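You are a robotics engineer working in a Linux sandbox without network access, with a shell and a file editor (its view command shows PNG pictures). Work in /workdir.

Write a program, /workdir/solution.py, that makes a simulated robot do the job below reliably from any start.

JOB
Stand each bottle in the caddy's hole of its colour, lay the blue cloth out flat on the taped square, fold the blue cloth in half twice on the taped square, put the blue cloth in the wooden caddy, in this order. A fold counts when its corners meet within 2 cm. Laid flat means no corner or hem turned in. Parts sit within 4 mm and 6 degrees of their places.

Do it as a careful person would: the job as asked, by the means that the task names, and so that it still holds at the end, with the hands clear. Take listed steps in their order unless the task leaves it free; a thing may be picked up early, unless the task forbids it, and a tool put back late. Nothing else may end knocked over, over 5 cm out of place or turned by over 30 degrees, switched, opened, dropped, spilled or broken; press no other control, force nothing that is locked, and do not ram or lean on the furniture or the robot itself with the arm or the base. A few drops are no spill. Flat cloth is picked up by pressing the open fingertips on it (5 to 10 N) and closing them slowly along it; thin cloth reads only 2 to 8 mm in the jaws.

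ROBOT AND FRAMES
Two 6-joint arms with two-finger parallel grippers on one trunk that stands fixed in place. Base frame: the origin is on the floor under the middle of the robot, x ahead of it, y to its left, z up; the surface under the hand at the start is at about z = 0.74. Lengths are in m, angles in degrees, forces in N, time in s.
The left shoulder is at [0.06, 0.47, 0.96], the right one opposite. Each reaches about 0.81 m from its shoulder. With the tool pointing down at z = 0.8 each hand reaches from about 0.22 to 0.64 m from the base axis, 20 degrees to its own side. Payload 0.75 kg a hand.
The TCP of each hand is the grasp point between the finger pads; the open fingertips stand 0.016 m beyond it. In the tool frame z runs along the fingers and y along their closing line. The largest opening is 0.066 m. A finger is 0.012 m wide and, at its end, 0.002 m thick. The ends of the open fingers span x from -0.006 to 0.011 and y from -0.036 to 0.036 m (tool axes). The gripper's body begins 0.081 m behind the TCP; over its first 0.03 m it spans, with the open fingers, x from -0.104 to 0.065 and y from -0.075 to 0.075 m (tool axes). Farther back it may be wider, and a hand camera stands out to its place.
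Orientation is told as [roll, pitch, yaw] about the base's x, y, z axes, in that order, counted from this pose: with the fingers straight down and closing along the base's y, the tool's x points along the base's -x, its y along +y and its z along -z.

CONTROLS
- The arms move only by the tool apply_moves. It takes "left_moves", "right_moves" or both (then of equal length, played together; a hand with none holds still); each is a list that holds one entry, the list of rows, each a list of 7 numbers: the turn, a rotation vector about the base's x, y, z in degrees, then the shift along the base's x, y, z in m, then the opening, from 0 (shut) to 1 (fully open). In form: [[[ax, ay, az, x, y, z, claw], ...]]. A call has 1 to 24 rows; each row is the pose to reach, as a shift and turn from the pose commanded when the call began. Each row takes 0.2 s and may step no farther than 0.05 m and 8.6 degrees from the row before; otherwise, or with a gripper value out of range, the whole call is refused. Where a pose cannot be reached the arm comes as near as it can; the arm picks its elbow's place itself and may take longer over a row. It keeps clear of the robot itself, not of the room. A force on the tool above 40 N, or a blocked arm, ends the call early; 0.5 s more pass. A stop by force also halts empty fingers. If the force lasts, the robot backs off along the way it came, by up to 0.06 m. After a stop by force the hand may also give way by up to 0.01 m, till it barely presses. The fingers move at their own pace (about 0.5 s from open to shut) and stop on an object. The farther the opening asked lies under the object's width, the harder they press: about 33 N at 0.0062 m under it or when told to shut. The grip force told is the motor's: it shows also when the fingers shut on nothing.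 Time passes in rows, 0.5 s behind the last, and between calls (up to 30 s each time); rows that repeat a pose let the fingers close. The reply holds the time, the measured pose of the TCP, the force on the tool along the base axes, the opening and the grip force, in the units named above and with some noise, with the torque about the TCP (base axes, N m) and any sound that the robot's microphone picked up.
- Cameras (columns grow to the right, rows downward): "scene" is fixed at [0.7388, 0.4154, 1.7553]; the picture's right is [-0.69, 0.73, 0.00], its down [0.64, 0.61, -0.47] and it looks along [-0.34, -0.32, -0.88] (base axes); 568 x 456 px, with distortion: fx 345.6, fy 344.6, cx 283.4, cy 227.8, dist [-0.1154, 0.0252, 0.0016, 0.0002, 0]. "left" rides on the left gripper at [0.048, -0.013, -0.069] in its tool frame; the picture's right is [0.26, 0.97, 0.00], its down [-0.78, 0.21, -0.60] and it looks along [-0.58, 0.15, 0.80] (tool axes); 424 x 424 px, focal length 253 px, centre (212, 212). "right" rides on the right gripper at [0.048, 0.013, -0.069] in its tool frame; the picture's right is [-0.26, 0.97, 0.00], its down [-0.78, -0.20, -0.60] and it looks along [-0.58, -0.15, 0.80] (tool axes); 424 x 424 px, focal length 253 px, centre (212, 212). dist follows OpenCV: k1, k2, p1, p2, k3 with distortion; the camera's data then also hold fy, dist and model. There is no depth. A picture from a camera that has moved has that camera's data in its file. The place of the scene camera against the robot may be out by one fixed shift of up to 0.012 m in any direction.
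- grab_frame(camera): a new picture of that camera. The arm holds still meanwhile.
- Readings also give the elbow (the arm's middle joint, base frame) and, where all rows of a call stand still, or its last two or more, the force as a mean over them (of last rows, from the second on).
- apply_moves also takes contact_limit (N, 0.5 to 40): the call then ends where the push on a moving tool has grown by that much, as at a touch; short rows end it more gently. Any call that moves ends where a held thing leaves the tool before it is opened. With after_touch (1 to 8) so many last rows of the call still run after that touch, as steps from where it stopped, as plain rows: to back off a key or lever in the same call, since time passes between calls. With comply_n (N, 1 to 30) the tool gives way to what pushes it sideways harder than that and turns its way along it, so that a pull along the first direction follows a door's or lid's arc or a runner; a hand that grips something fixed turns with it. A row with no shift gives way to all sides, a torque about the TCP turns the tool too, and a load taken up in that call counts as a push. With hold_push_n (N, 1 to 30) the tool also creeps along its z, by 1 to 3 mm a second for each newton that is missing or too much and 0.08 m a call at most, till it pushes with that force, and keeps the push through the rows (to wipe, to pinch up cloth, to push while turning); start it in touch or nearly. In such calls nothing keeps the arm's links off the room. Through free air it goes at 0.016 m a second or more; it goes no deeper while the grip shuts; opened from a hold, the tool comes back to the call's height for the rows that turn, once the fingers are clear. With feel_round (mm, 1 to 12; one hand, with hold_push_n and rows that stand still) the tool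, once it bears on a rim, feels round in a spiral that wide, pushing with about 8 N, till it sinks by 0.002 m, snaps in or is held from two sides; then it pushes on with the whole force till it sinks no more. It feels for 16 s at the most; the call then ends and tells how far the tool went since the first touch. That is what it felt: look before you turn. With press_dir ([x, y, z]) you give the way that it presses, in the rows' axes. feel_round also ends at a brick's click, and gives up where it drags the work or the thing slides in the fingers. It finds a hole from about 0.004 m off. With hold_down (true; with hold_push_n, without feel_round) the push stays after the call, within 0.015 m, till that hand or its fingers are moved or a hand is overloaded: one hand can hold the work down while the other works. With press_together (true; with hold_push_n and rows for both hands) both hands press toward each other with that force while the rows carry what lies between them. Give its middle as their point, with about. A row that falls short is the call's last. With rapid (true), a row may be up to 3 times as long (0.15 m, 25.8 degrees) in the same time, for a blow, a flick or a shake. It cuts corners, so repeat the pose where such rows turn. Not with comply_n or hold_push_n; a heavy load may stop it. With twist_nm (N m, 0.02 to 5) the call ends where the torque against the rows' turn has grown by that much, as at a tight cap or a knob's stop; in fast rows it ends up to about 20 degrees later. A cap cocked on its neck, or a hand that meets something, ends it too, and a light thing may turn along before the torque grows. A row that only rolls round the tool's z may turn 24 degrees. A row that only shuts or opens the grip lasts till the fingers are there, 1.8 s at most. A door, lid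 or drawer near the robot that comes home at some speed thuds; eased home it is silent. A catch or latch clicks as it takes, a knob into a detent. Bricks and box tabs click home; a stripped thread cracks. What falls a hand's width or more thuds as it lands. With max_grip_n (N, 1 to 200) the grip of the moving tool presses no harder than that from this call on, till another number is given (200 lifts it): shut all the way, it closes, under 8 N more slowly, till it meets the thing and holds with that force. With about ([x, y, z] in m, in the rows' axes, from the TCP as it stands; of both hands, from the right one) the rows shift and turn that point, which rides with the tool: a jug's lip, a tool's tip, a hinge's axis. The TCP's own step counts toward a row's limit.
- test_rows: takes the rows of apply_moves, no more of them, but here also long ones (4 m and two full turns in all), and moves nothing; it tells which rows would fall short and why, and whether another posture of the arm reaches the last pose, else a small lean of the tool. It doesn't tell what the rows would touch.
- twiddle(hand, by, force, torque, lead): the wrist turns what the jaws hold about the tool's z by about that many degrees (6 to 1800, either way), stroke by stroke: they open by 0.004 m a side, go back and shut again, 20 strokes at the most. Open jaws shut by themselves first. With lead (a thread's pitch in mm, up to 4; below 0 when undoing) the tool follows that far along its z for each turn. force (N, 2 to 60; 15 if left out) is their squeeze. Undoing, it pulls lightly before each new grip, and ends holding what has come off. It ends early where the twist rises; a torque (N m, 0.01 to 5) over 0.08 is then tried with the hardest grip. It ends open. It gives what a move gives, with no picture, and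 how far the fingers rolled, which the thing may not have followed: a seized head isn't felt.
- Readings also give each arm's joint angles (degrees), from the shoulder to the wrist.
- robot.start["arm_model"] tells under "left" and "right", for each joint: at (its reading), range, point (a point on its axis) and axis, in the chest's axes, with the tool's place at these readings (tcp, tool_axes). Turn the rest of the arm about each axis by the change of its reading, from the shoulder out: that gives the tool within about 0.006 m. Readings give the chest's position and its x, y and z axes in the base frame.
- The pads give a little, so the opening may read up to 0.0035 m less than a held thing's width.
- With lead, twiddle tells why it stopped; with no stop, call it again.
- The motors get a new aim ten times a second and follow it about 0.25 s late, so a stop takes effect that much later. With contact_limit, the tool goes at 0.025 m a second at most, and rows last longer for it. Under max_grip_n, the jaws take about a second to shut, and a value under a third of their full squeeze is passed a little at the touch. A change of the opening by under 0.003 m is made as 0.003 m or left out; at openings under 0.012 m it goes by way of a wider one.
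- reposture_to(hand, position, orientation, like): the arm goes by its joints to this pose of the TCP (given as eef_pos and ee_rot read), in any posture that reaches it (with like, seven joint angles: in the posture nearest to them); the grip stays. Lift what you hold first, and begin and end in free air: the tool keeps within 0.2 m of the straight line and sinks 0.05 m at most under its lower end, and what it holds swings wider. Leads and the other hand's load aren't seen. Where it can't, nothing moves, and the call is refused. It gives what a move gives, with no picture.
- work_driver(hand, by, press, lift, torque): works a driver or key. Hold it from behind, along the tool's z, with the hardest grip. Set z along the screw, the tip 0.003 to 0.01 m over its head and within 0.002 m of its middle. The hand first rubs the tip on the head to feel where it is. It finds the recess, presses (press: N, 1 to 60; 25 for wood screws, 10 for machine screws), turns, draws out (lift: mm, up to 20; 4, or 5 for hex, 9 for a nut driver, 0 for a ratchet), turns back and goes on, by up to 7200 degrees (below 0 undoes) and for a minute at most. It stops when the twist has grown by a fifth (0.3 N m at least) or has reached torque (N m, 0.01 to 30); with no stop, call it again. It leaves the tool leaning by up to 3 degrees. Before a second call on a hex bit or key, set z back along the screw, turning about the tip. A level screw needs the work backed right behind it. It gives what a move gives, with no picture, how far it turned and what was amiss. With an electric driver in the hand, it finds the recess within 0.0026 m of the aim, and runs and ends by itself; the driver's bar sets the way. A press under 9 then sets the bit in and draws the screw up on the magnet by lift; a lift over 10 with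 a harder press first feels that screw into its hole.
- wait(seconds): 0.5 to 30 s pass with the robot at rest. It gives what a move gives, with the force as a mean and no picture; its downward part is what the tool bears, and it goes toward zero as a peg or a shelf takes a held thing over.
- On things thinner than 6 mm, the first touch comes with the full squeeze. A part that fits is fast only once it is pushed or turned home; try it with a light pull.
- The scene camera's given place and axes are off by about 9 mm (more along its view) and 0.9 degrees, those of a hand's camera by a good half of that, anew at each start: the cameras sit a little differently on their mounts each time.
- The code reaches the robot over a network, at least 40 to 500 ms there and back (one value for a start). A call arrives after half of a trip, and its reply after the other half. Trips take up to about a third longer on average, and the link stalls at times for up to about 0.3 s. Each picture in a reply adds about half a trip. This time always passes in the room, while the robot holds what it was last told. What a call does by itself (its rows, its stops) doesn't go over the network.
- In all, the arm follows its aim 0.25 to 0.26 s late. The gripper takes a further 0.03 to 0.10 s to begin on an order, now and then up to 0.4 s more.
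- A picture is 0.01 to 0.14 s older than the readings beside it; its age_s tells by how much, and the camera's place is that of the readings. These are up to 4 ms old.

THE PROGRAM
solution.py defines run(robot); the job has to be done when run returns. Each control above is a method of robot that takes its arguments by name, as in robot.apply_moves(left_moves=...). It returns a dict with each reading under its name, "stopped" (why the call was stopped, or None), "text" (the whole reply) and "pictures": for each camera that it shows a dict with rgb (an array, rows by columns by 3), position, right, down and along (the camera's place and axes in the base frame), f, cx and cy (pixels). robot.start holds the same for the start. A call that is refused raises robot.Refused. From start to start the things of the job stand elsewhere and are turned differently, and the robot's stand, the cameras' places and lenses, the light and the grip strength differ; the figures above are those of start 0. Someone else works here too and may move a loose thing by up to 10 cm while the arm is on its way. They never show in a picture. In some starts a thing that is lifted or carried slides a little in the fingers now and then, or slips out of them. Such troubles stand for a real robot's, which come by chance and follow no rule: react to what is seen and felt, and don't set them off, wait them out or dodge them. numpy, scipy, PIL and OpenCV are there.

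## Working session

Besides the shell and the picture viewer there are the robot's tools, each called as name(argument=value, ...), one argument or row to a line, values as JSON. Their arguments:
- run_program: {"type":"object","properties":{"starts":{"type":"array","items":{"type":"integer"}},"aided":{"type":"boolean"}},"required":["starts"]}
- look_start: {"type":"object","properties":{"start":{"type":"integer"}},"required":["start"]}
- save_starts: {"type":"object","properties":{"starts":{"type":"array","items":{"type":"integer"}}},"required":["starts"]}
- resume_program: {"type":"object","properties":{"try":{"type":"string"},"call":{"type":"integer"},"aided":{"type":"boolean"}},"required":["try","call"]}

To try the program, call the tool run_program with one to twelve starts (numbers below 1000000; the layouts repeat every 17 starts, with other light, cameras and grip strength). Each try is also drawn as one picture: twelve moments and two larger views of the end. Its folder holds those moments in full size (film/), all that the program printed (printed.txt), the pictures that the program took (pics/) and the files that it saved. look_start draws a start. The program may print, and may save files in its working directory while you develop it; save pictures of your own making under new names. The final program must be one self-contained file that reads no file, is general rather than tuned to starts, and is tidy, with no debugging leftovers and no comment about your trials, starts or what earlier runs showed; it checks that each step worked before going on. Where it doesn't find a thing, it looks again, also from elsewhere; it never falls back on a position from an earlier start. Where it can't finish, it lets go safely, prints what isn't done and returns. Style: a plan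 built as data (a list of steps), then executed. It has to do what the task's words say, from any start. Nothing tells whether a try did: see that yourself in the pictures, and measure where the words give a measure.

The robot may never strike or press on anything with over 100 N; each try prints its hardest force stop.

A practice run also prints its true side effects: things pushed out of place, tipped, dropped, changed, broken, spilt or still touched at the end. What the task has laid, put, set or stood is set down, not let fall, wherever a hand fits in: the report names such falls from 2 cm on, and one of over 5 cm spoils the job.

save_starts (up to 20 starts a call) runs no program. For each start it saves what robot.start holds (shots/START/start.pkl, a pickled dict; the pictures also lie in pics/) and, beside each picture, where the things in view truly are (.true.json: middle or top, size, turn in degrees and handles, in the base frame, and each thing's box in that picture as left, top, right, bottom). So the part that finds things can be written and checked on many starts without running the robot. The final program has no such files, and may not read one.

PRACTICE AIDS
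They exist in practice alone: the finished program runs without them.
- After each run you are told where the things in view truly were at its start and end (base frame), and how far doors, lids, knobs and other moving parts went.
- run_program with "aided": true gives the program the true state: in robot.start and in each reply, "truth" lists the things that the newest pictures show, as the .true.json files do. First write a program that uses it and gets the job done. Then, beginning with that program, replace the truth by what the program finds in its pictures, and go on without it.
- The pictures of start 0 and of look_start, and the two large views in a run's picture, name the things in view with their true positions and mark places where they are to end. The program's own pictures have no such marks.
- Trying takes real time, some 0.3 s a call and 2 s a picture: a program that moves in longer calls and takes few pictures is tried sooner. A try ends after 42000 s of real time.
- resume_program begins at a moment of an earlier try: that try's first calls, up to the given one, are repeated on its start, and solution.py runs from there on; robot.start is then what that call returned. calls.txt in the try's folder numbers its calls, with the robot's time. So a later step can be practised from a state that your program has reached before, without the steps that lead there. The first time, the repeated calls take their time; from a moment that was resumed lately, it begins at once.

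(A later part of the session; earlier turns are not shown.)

View /workdir/tmp/a.png

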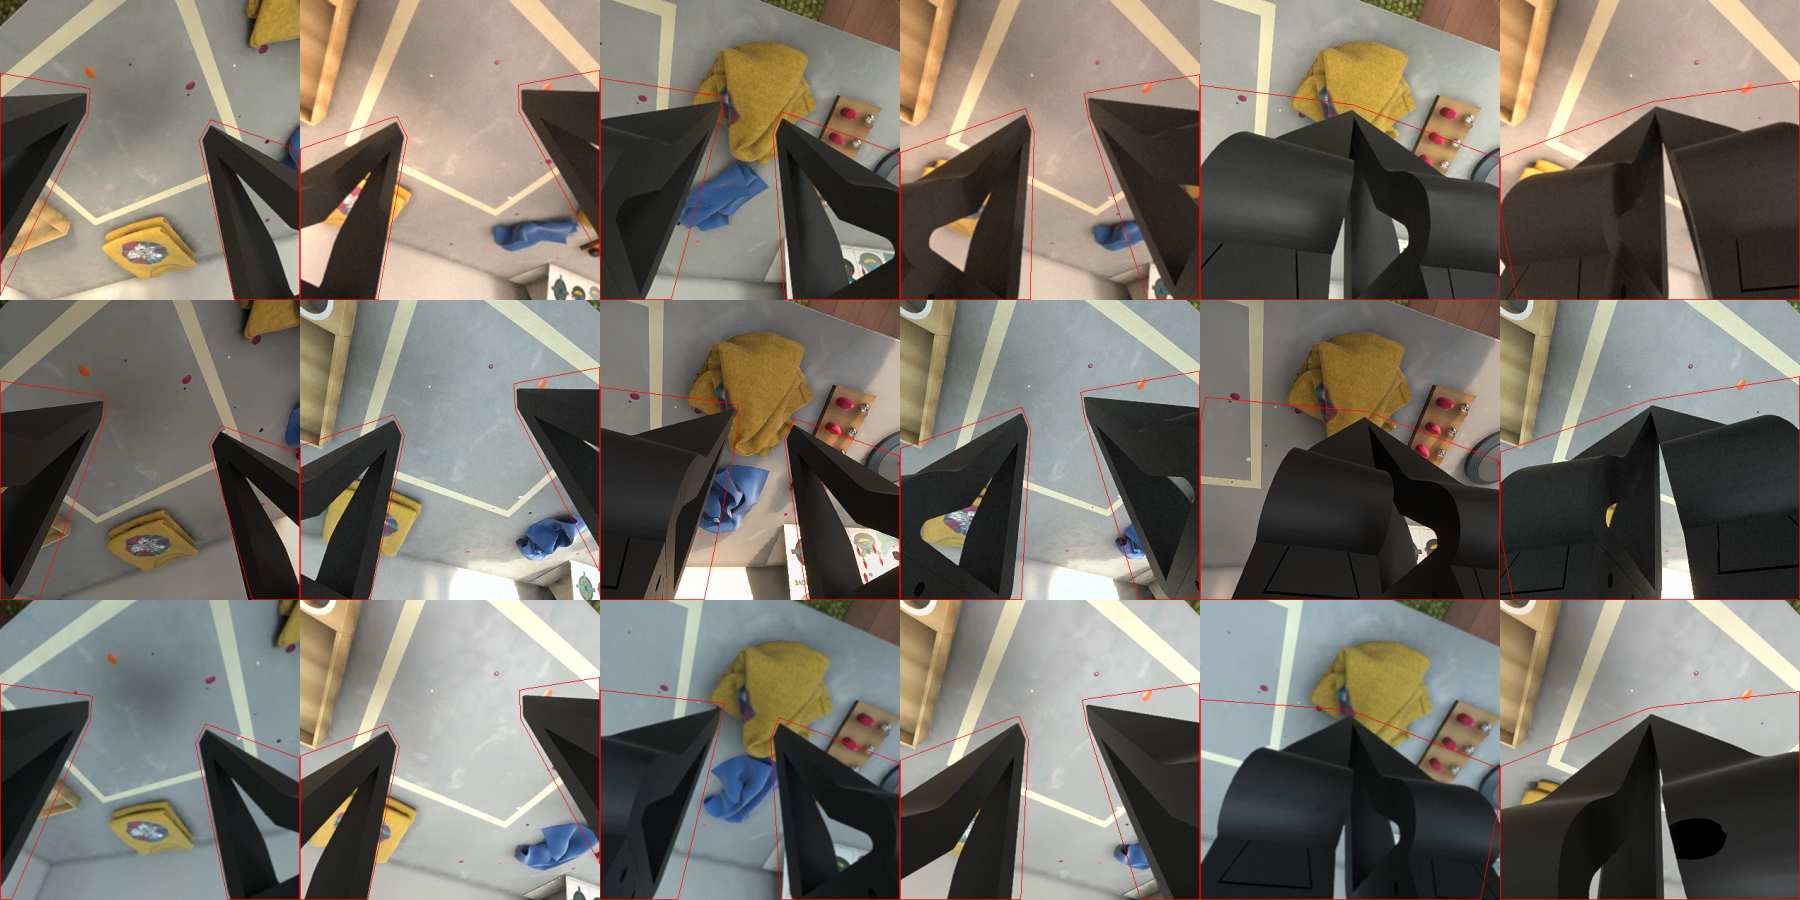

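```bash
cd /workdir; ls; ls dev runs; wc -l dev/*.py
```

```text
dev
pics
runs
shots
solution.py
start0
tmp
dev:
cam.py
e1.py
e2.py
kin.py
lib0.py
m1_core.py
sheet.py
t1.py
t2.py
t3.py
t4.py
t5.py
t6.py
t7.py
t8.py
t9.py

runs:
002_start0
003_start0
003_start2
003_start3
004_start0
004_start1
004_start11
004_start16
004_start2
004_start3
004_start4
004_start5
004_start6
004_start7
004_start8
004_start9
   85 dev/cam.py
   27 dev/e1.py
   22 dev/e2.py
   34 dev/kin.py
  102 dev/lib0.py
  580 dev/m1_core.py
   15 dev/sheet.py
   16 dev/t1.py
   23 dev/t2.py
   53 dev/t3.py
   21 dev/t4.py
   18 dev/t5.py
   91 dev/t6.py
   41 dev/t7.py
   31 dev/t8.py
   23 dev/t9.py
 1182 total
```

```bash
cd /workdir; cat dev/m1_core.py
```

```text
import cv2
import numpy as np
from scipy.ndimage import gaussian_filter1d, uniform_filter1d
from scipy.optimize import least_squares
from scipy.spatial.transform import Rotation, Slerp

cv2.setNumThreads(1)

HANDS = ("left", "right")
SIDE = {"left": 1, "right": -1}
OTHER = {"left": "right", "right": "left"}
TABLE = 0.74
UP = np.array([0.0, 0.0, 1.0])

# The gripper. Poses in this program are those of the point midway between the fingertips.
JAW = 0.066
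TIP = np.array([0.004, 0.0, 0.016])
TIP_CORNERS = np.array([[x, y, 0.0158] for y in (-0.033, 0.033) for x in (0.009, -0.0014)])
POINTING_DOWN = np.diag([-1.0, 1.0, -1.0])

# The joints: dead band by friction and sag (degrees), stiffness (N m a degree).
JOINTS = [0, 1, 3, 4, 5, 6]
FRICTION = np.array([0.2, 1.05, 0.6, 0.15, 0.3, 0.3])
SAG = np.array([0.0, -1.1, 0.0, 0.0, -0.3, 0.0])
STIFFNESS = np.array([2.0, 2.0, 3.0, 1.5, 2.0, 1.0])

# The taped square: half the distance between the tapes' middles along x and y, and the tape's width.
SQUARE_HALF = np.array([0.16, 0.18])
TAPE = 0.02


class Trouble(Exception):
    """A step cannot be finished."""


# ---------------------------------------------------------------- geometry

def unit(v):
    v = np.asarray(v, float)
    return v / (np.linalg.norm(v, axis=-1, keepdims=True) + 1e-12)


def dist(a, b):
    return float(np.linalg.norm(np.asarray(a, float) - b))


def at(xy, height=0.0):
    """The point that high above a place on the table."""
    return np.array([xy[0], xy[1], TABLE + height])


def heading(v):
    return float(np.degrees(np.arctan2(v[1], v[0])))


def along(degrees):
    return np.array([np.cos(np.radians(degrees)), np.sin(np.radians(degrees))])


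def wrap(degrees, period=360.0):
    return (degrees + period / 2) % period - period / 2


def exp_rot(vector):
    return Rotation.from_rotvec(vector).as_matrix()


def log_rot(matrix):
    return Rotation.from_matrix(matrix).as_rotvec()


def turn_between(a, b):
    return float(np.degrees(np.linalg.norm(log_rot(a @ b.T))))


def tool(yaw=0.0, lean=0.0, roll=0.0):
    """Fingers down and closing across the heading yaw, their tips swung forward by lean."""
    return Rotation.from_euler("xyz", [roll, -lean, yaw], degrees=True).as_matrix() @ POINTING_DOWN


# ---------------------------------------------------------------- cameras

class View:
    """A picture with its camera's place p and axes R."""

    def __init__(self, picture):
        self.rgb = np.ascontiguousarray(picture["rgb"][..., :3])
        self.p = np.array(picture["position"], float)
        axes = np.array([picture["right"], picture["down"], picture["along"]], float)
        self.R = Rotation.from_matrix(axes.T).as_matrix()
        self.focal = np.array([picture["f"], picture.get("fy", picture["f"])], float)
        self.centre = np.array([picture["cx"], picture["cy"]], float) - 0.5
        self.lens = None if picture.get("dist") is None else np.array(picture["dist"], float)
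        self.log = np.log(cv2.GaussianBlur(self.rgb.astype(np.float32), (0, 0), 0.7) + 4)
        self.clear = np.ones(self.rgb.shape[:2], np.float32)

    def project(self, points):
        local = (np.asarray(points, float) - self.p) @ self.R
        xy = local[..., :2] / np.maximum(local[..., 2:], 1e-3)
        if self.lens is not None:
            k1, k2, p1, p2, k3 = self.lens
            x, y = xy[..., 0], xy[..., 1]
            r2 = np.minimum(x * x + y * y, 2.0)
            k = 1 + r2 * (k1 + r2 * (k2 + r2 * k3))
            xy = np.stack([x * k + 2 * p1 * x * y + p2 * (r2 + 2 * x * x),
                           y * k + p1 * (r2 + 2 * y * y) + 2 * p2 * x * y], -1)
        return xy * self.focal + self.centre

    def rays(self, pixels):
        xy = (np.asarray(pixels, float) - self.centre) / self.focal
        if self.lens is not None:
            xy = cv2.undistortPoints(xy.reshape(-1, 1, 2), np.eye(3), self.lens).reshape(xy.shape)
        return np.concatenate([xy, np.ones_like(xy[..., :1])], -1) @ self.R.T

    def hit(self, pixels, height=0.0):
        """Where the pixels' rays meet the level that high above the table."""
        rays = self.rays(pixels)
        return self.p + rays * ((TABLE + height - self.p[2]) / np.minimum(rays[..., 2:], -1e-3))

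    def sample(self, image, points):
        """The image's values at points in space; zero outside it."""
        return read_pixels(image, self.project(points))


def read_pixels(image, pixels):
    flat = np.clip(pixels, -9, 9999).astype(np.float32).reshape(-1, 2)
    grid = np.resize(flat, (-(-len(flat) // 1024), 1024, 2))
    values = cv2.remap(image, grid, None, cv2.INTER_LINEAR).reshape((-1,) + image.shape[2:])
    return values[:len(flat)].reshape(pixels.shape[:-1] + image.shape[2:])


def edge_offsets(profiles, offsets):
    """Where each profile rises most steeply, and how steeply."""
    slope = np.maximum(gaussian_filter1d(profiles, 1.5, axis=-1, order=1, mode="nearest"), 0)
    peak = slope.max(-1, keepdims=True)
    near = np.abs(np.arange(slope.shape[-1]) - slope.argmax(-1)[..., None]) <= 6
    weight = np.maximum(slope - 0.5 * peak, 0) * near + 1e-9
    return (weight * offsets).sum(-1) / weight.sum(-1), peak[..., 0]


def fit_line(points):
    """The line (nx, ny, c) with nx x + ny y + c = 0 through most of the points."""
    points = np.asarray(points, np.float32)
    dx, dy, x, y = cv2.fitLine(points, cv2.DIST_L1, 0, 1e-5, 1e-4).ravel().astype(float)
    return np.array([-dy, dx, dy * x - dx * y])


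def crossing(a, b):
    point = np.cross(a, b)
    return point[:2] / (point[2] if abs(point[2]) > 1e-9 else 1e-9)


def find_fingertips(view, side, expected):
    """The four corners of the open fingertips in a hand camera's picture, or None."""
    grey = view.log.mean(2)
    corners = []
    for finger, edge_headings in enumerate(((174, 118), (29, 78))):
        first, second = expected[2 * finger:2 * finger + 2]
        before, after = (along(h) * [side, 1] * 40 for h in edge_headings)
        outline = np.array([first + before, first, second, second + after])
        ways = unit(np.diff(outline, axis=0))
        outward = ways[:, ::-1] * [1, -1] * side * (1 - 2 * finger)
        shares = np.linspace(0.2, 0.8, 12)[:, None]
        spots = outline[:-1, None] + np.diff(outline, axis=0)[:, None] * shares
        shifts = np.stack(np.meshgrid(*[np.arange(-40, 41, 1.5)] * 2), -1).reshape(-1, 1, 1, 2)
        contrast = (read_pixels(grey, spots + shifts + 3 * outward[:, None])
                    - read_pixels(grey, spots + shifts - 3 * outward[:, None]))
        score = np.clip(contrast, -0.6, 0.6).mean((1, 2))
        if score.max() < 0.25:
            return None
        spots = spots + shifts[score.argmax()]
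        offsets = np.arange(-5, 5.1, 0.4)
        across = read_pixels(np.exp(grey), spots[:, :, None] + offsets[:, None] * outward[:, None, None])
        edges = spots + edge_offsets(across, offsets)[0][..., None] * outward[:, None]
        lines = [fit_line(edge) for edge in edges]
        corners += [crossing(lines[0], lines[1]), crossing(lines[1], lines[2])]
    return np.array(corners)


def tape_likeness(view):
    """Per pixel: how yellow, how bright, whether seen."""
    warm = (view.log[..., 0] + view.log[..., 1]) / 2
    return np.dstack([warm - view.log[..., 2], warm, view.clear])


def band_score(middle, one_side, other_side):
    """Above 0.4 where a band is brighter and yellower than the like ground on both its sides."""
    rise = np.minimum(middle - one_side, middle - other_side)
    unlike = np.abs(one_side - other_side)
    score = np.minimum(rise[..., 0] / 0.15, rise[..., 1] / 0.2) - unlike[..., 1] - 2 * unlike[..., 0]
    return np.where(np.minimum(one_side[..., 2], other_side[..., 2]) > 0.99, score, -1.0)


def square_sides(step):
    """For each side of the square: the axis across it, its sign, and points along its middle."""
    for axis in (0, 1):
        for sign in (-1, 1):
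            run = np.arange(0.025 - SQUARE_HALF[1 - axis], SQUARE_HALF[1 - axis] - 0.024, step)
            points = np.zeros((len(run), 2))
            points[:, axis], points[:, 1 - axis] = sign * SQUARE_HALF[axis], run
            yield axis, sign, points


class Square:
    """The taped square; it also serves as the target that cameras and arms are calibrated on."""

    def __init__(self, centre, yaw):
        self.centre, self.yaw = np.array(centre, float), yaw
        self.axes = np.array([along(yaw), along(yaw + 90)])

    def place(self, local, height=0.0):
        xy = self.centre + np.asarray(local, float) @ self.axes
        return np.concatenate([xy, np.full(xy.shape[:-1] + (1,), TABLE + height)], -1)

    def local(self, points):
        return (np.asarray(points, float)[..., :2] - self.centre) @ self.axes.T

    @staticmethod
    def search(view):
        """The square wherever it shows best in a view, or None."""
        cell = 0.004
        xs, ys = np.arange(0.0, 1.0, cell), np.arange(-0.6, 0.6, cell)
        grid = np.stack(np.meshgrid(xs, ys, [TABLE], indexing="ij"), -1)[:, :, 0]
        plan = cv2.blur(view.sample(tape_likeness(view), grid), (2, 2))
        bands = [band_score(plan, np.roll(plan, 5, a), np.roll(plan, -5, a)) > 0.4 for a in (0, 1)]
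        bands = [cv2.GaussianBlur(b.astype(np.float32), (0, 0), 2) for b in bands]
        best = (0.0, None)
        for yaw in np.arange(-24, 25, 2.0):
            turned, votes = Square((0, 0), yaw), 0
            for axis, _, points in square_sides(0.02):
                shifts = np.round(turned.place(points)[:, :2] / cell).astype(int)
                votes = votes + np.sqrt(np.mean([np.roll(bands[axis], -s, (0, 1)) for s in shifts], 0)) / 4
            i, j = np.unravel_index(votes.argmax(), votes.shape)
            if votes[i, j] > best[0]:
                best = (votes[i, j], Square((xs[i], ys[j]), yaw))
        return best[1] if best[0] > 0.35 else None

    def edge_pixels(self, view, features, reach):
        """Rows (u, v, axis, coordinate): pixels on the tape's edges and where they belong."""
        offsets = np.arange(-reach - TAPE, reach + TAPE, 0.001)
        width, flank = 20, 16
        rows = []
        for axis, sign, points in square_sides(0.008):
            across = np.eye(2)[axis]
            strips = view.sample(features, self.place(points[:, None] + offsets[:, None] * across))
            ground = uniform_filter1d(strips, 6, axis=1)
            score = band_score(uniform_filter1d(strips, 12, axis=1),
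                               np.roll(ground, flank, 1), np.roll(ground, -flank, 1))
            score[:, :width] = score[:, -width:] = -1
            for i in np.flatnonzero(score.max(1) > 0.4):
                for edge in (-1, 1):
                    span = score[i].argmax() + edge * np.arange(flank, 2, -1)
                    offset = edge_offsets(strips[i, span, :2].sum(1), offsets[span])[0]
                    pixel = view.project(self.place(points[i] + offset * across))
                    rows.append([*pixel, axis, sign * SQUARE_HALF[axis] + edge * TAPE / 2])
        return np.array(rows).reshape(-1, 4)

    def register(self, view, shift_doubt, turn_doubt):
        """Corrects the view's camera pose by the tape; gives the fit's information matrix, or None."""
        p, R = view.p, view.R
        features = tape_likeness(view)
        doubt = np.repeat([shift_doubt, turn_doubt], 3)
        change = np.zeros(6)
        stages = ((0.05, 0.008), (0.025, 0.003), (0.008, 0.001))

        def misfit(x, rows, scale):
            view.p, view.R = p + x[:3], exp_rot(x[3:]) @ R
            local = self.local(view.hit(rows[:, :2]))
            errors = local[np.arange(len(rows)), rows[:, 2].astype(int)] - rows[:, 3]
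            return np.r_[errors, x / doubt * scale]

        for reach, scale in stages[0 if turn_doubt > 0.03 else 1:]:
            rows = self.edge_pixels(view, features, reach)
            if len(rows) < 30:
                view.p, view.R = p, R
                return None
            fit = least_squares(misfit, change, loss="cauchy", f_scale=scale, args=(rows, scale))
            change = fit.x
            good = np.abs(misfit(change, rows, scale)[:-6]) < 0.002
        if good.mean() < 0.8:
            view.p, view.R = p, R
            return None
        slopes = fit.jac[:-6][good] / 0.0015
        return slopes.T @ slopes


# ---------------------------------------------------------------- arms

class Arm:
    """One arm: its kinematics, what the pictures tell of its errors, and what it was last told."""

    # Joint offsets (6), a shift of the whole arm (3), shift (3) and turn (3) of the camera on its mount.
    DOUBT = np.r_[np.radians([1.2, 0.6, 0.8, 3.0, 2.5, 2.5]), 0.008, 0.008, 0.003, [0.004] * 3, [0.006] * 3]

    def __init__(self, name, start):
        self.name, self.side = name, SIDE[name]
        model = start["arm_model"][name]
        origin, axes = np.array(start["chest position"]), np.array(start["chest axes"])
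        self.zero = np.array(model["at"])[JOINTS]
        self.limits = np.array(model["range"])[JOINTS].T
        self.pivots = origin + np.array(model["point"])[JOINTS] @ axes
        self.axes = unit(np.array(model["axis"])[JOINTS] @ axes)
        self.home = (origin + np.array(model["tcp"]) @ axes,
                     Rotation.from_matrix((np.array(model["tool_axes"]) @ axes).T).as_matrix())
        self.shoulder = self.pivots[1]
        self.errors = np.zeros(15)
        self.information = np.diag(self.DOUBT ** -2.0)
        self.evidence = np.zeros(15)
        self.tip_pixels = None
        self.q = self.zero.copy()
        self.read(start)
        view = View(start["pictures"][name])
        p, R = self.forward(self.q)[:2]
        self.mount = ((view.p - p) @ R, R.T @ view.R)
        self.claw = min(1.0, self.opening / JAW)
        self.resume()

    def forward(self, q):
        """The TCP's place, axes and Jacobian as the motors tell them."""
        turns = exp_rot(self.axes * np.radians(q - self.zero)[:, None])
        R, shift, pivots, axes = np.eye(3), np.zeros(3), [], []
        for turn, pivot, axis in zip(turns, self.pivots, self.axes):
            pivots.append(R @ pivot + shift)
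            axes.append(R @ axis)
            R = R @ turn
            shift = pivots[-1] - R @ pivot
        p = R @ self.home[0] + shift
        return p, R @ self.home[1], np.vstack([np.cross(axes, p - np.array(pivots)).T, np.array(axes).T])

    def inverse(self, p, R, q):
        """Joint angles near q for that TCP pose, and by how much they miss it."""
        weight = np.array([1, 1, 1, 0.2, 0.2, 0.2])
        for _ in range(40):
            p_now, R_now, jacobian = self.forward(q)
            miss = np.r_[p - p_now, log_rot(R @ R_now.T)] * weight
            if np.linalg.norm(miss) < 1e-4:
                break
            jacobian = jacobian * weight[:, None]
            step = np.degrees(np.linalg.solve(jacobian.T @ jacobian + 2e-5 * np.eye(6), jacobian.T @ miss))
            q = np.clip(q + step * min(1.0, 15 / np.abs(step).max()), *self.limits)
        return q, float(np.linalg.norm(miss))

    def true_tcp(self, q):
        p, R = self.forward(q + np.degrees(self.errors[:6]))[:2]
        return p + self.errors[6:9], R

    def pose(self, q=None):
        """Where the fingertips truly are."""
        p, R = self.true_tcp(self.q if q is None else q)
        return p + R @ TIP, R

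    def solve(self, p, R, q=None):
        """The motor readings that bring the fingertips to that pose, and by how much they miss it."""
        if q is None:
            facing = self.facing(p)
            twist = wrap(heading(R[:2, 1]) - 90 - facing)
            q = np.array([-self.side * facing, 30, 75, 0, 70, self.side * twist])
        offsets = np.degrees(self.errors[:6])
        q, miss = self.inverse(p - R @ TIP - self.errors[6:9], R, q + offsets)
        return q - offsets, miss

    def facing(self, p):
        return heading(np.asarray(p)[:2] - self.shoulder[:2])

    def reaches(self, p, R, spare=1.0):
        """Whether the pose is reached clear of the joints' ends and of the stretched postures."""
        q, miss = self.solve(p, R)
        margin = np.array([5, 4, 14, 5, 4, 8]) * spare
        return miss < 0.001 and q[4] > 12 and (q > self.limits[0] + margin).all() and (q < self.limits[1] - margin).all()

    def least_lean(self, p, yaw, leans=range(0, 56, 5)):
        return next((lean for lean in leans if self.reaches(p, tool(yaw, lean))), None)

    def read(self, reply):
        turn = Rotation.from_euler("xyz", reply[self.name + "_ee_rot"], degrees=True).as_matrix()
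        rounded = np.array(reply[self.name + "_joint angles"])[JOINTS]
        q, miss = self.inverse(np.array(reply[self.name + "_eef_pos"]), turn @ POINTING_DOWN, rounded)
        self.q = q if np.abs(q - rounded).max() < 1.0 else rounded
        self.opening = reply[self.name + "_opening"]
        self.force = np.array(reply[self.name + "_force"])

    def resume(self):
        """Takes the present posture as the one that was asked for."""
        self.wanted, self.drag, self.push = self.q.copy(), np.zeros(6), np.zeros(3)
        self.told = self.forward(self.q + SAG)[:2]
        self.aim = self.pose()

    def order(self, p, R, push):
        """The TCP pose to command for a fingertip pose, allowing for sag, friction and a push."""
        q = self.solve(p, R, self.wanted)[0]
        self.drag = np.clip(self.drag + (q - self.wanted) / FRICTION, -1, 1)
        self.wanted, self.aim, self.push = q, (p, R), push
        give = self.forward(q)[2][:3].T @ push / STIFFNESS
        return self.forward(np.clip(q + SAG + FRICTION * self.drag + give, *(self.limits + [[0.5], [-0.5]])))[:2]

    def learn_offset(self, gain):
        """In free air, what the arm is off by shows where its command truly lies."""
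        (p, R), (p_wanted, R_wanted) = self.forward(self.q)[:2], self.forward(self.wanted)[:2]
        self.told = (self.told[0] + gain * (p - p_wanted), exp_rot(gain * log_rot(R @ R_wanted.T)) @ self.told[1])

    def camera(self, q):
        p, R = self.true_tcp(q)
        return p + R @ (self.mount[0] + self.errors[9:12]), R @ exp_rot(self.errors[12:]) @ self.mount[1]

    def posture_of(self, view):
        R = view.R @ self.mount[1].T
        return self.inverse(view.p - R @ self.mount[0], R, self.q)[0]

    def tips_in_picture(self, view, points=TIP_CORNERS):
        local = (points * [1, self.side, 1] - self.mount[0] - self.errors[9:12]) @ exp_rot(self.errors[12:]) @ self.mount[1]
        return local[:, :2] / local[:, 2:] * view.focal + view.centre

    def calibrate(self, misfit, information):
        """Takes in a measurement whose misfit depends on the arm's errors."""
        errors, base = self.errors, misfit()
        slopes = []
        for step in np.eye(15) * 1e-5:
            self.errors = errors + step
            slopes.append((misfit() - base) / 1e-5)
        slopes = np.array(slopes)
        self.information = self.information + slopes @ information @ slopes.T
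        self.evidence = self.evidence + slopes @ information @ (errors @ slopes - base)
        self.errors = np.linalg.solve(self.information, self.evidence)
        self.aim = self.pose(self.wanted)


def between(a, b, shares):
    """Waypoints (p, R, claw, push) on the straight way from a to b."""
    turns = Slerp([0, 1], Rotation.from_matrix([a[1], b[1]]))(shares).as_matrix()
    return [(a[0] + (b[0] - a[0]) * s, R, a[2] + (b[2] - a[2]) * s, a[3] + (b[3] - a[3]) * s)
            for s, R in zip(shares, turns)]


def to(p=None, R=None, claw=None, press=0.0):
    """A goal for one hand; what is left out stays as it is. press: its push on the table, in N."""
    return None if p is None else np.asarray(p, float), R, claw, -press * UP


def leg(step=0.042, rows=1, **goals):
    """A straight stretch for the named hands, in at least that many rows of at most that step."""
    return goals, step, rows


class Rig:
    """The robot with both its arms and its cameras."""

    def __init__(self, robot):
        self.robot = robot
        self.arms = {hand: Arm(hand, robot.start) for hand in HANDS}
        self.square = None
        self.scene_pose = None

    def route(self, legs):
        hands = [hand for hand in HANDS if any(hand in goals for goals, _, _ in legs)]
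        now = {h: (*self.arms[h].aim, self.arms[h].claw, self.arms[h].push) for h in hands}
        paths = {h: [] for h in hands}
        for goals, step, rows in legs:
            ends = {h: tuple(old if new is None else new for old, new in zip(now[h], goals.get(h, now[h])))
                    for h in hands}
            for h in hands:
                rows = max(rows, dist(ends[h][0], now[h][0]) / step, turn_between(ends[h][1], now[h][1]) / 7.4)
            rows = int(np.ceil(rows))
            for h in hands:
                paths[h] += between(now[h], ends[h], np.arange(1, rows + 1) / rows)
            now = ends
        return paths

    def commands(self, paths):
        """Rows {hand: (p, R, claw, 0)} of commanded poses, none farther apart than a row may step."""
        rows = [{h: (*self.arms[h].told, self.arms[h].claw, 0) for h in paths}]
        for waypoints in zip(*paths.values()):
            last = rows[-1]
            row = {h: (*self.arms[h].order(p, R, push), claw, 0) for h, (p, R, claw, push) in zip(paths, waypoints)}
            parts = max(max(dist(row[h][0], last[h][0]) / 0.0495, turn_between(row[h][1], last[h][1]) / 8.55) for h in row)
            parts = max(1, int(np.ceil(parts)))
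            pieces = {h: between(last[h], row[h], np.arange(1, parts + 1) / parts) for h in row}
            rows += [{h: pieces[h][k] for h in row} for k in range(parts)]
        return rows[1:]

    def move(self, *legs, free=True, **options):
        """Plays the legs; tells whether they ran to their end. free: the hands end in free air."""
        paths = self.route(legs)
        rows = self.commands(paths)
        for first in range(0, len(rows), 24):
            part = rows[first:first + 24]
            moves = {}
            for hand in paths:
                p0, R0 = self.arms[hand].told
                moves[hand + "_moves"] = [[[*np.degrees(log_rot(R @ R0.T)).tolist(), *(p - p0).tolist(),
                                            float(np.clip(claw, 0, 1))] for p, R, claw, _ in (row[hand] for row in part)]]
            reply = self.robot.apply_moves(**moves, **options)
            for arm in self.arms.values():
                arm.read(reply)
            for hand in paths:
                p, R, self.arms[hand].claw, _ = part[-1][hand]
                self.arms[hand].told = (p, R)
            if reply["stopped"]:
                for hand in paths:
                    self.arms[hand].resume()
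                return False
        for hand in paths:
            if free and not self.arms[hand].push.any():
                self.arms[hand].learn_offset(0.6)
        return True

    def settle(self, hands, tolerance=0.002, upright=0.004):
        """Works off what the hands still miss their aim by."""
        for _ in range(3):
            misses = {h: self.arms[h].pose()[0] - self.arms[h].aim[0] for h in hands}
            off = [h for h, miss in misses.items() if np.hypot(*miss[:2]) > tolerance or abs(miss[2]) > upright]
            if not off:
                return
            self.move(leg(**{h: to() for h in off}))

    def look(self, camera):
        """A new picture, its camera's pose corrected as well as is known."""
        view = View(self.robot.grab_frame(camera=camera)["pictures"][camera])
        if camera == "scene":
            if self.scene_pose is not None:
                view.p, view.R = self.scene_pose
            elif self.square and self.square.register(view, 0.03, 0.04) is not None:
                self.scene_pose = view.p, view.R
            return view
        arm = self.arms[camera]
        q = arm.posture_of(view)
        if arm.tip_pixels is None and arm.opening > JAW - 0.001:
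            self.calibrate_mount(arm, view)
        view.p, view.R = arm.camera(q)
        view.clear = self.clear_of_fingers(arm, view)
        self.square = self.square or Square.search(view)
        if self.square:
            self.calibrate_arm(arm, view, q)
        view.tool = arm.pose(q)
        return view

    @staticmethod
    def calibrate_mount(arm, view):
        tips = find_fingertips(view, arm.side, arm.tips_in_picture(view))
        if tips is None:
            return
        before = arm.errors, arm.information, arm.evidence
        for _ in range(3):
            arm.information, arm.evidence = before[1:]
            arm.calibrate(lambda: (arm.tips_in_picture(view) - tips).ravel(), np.eye(8))
        if np.abs(arm.tips_in_picture(view) - tips).max() < 2.5:
            arm.tip_pixels = tips
        else:
            arm.errors, arm.information, arm.evidence = before

    def calibrate_arm(self, arm, view, q):
        doubtful = np.trace(np.linalg.inv(arm.information)[3:5, 3:5]) > np.radians(1.5) ** 2
        information = self.square.register(view, *((0.015, 0.08) if doubtful else (0.004, 0.012)))
        if information is None:
            return
        scatter = np.diag(np.repeat([0.0007, 0.002], 3) ** 2)

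        def misfit():
            p, R = arm.camera(q)
            return np.r_[p - view.p, log_rot(R @ view.R.T)]

        before = arm.information, arm.evidence
        for _ in range(2):
            arm.information, arm.evidence = before
            arm.calibrate(misfit, information @ np.linalg.inv(np.eye(6) + scatter @ information))
        doubt = np.linalg.inv(scatter)
        change = np.linalg.solve(information + doubt, doubt @ misfit())
        view.p, view.R = view.p + change[:3], exp_rot(change[3:]) @ view.R

    @staticmethod
    def clear_of_fingers(arm, view):
        """One where the hand's own fingers do not hide the view."""
        clear = np.ones(view.rgb.shape[:2], np.float32)
        for sign in (-1, 1):
            inner = arm.opening / 2 - 0.001
            section = [(0.011, 0.003, 0.017), (-0.003, 0.003, 0.017), (0.021, 0.022, -0.024), (-0.016, 0.02, -0.06)]
            points = np.array([[x, sign * (inner + y), z] for x, thick, z in section for y in (0, thick)]
                              + [[0.024, sign * (inner + 0.05), -0.03], [-0.016, sign * (inner + 0.05), -0.06]])
            hull = cv2.convexHull(np.round(arm.tips_in_picture(view, points)).astype(np.int32))
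            cv2.fillConvexPoly(clear, hull, 0)
        return clear
```

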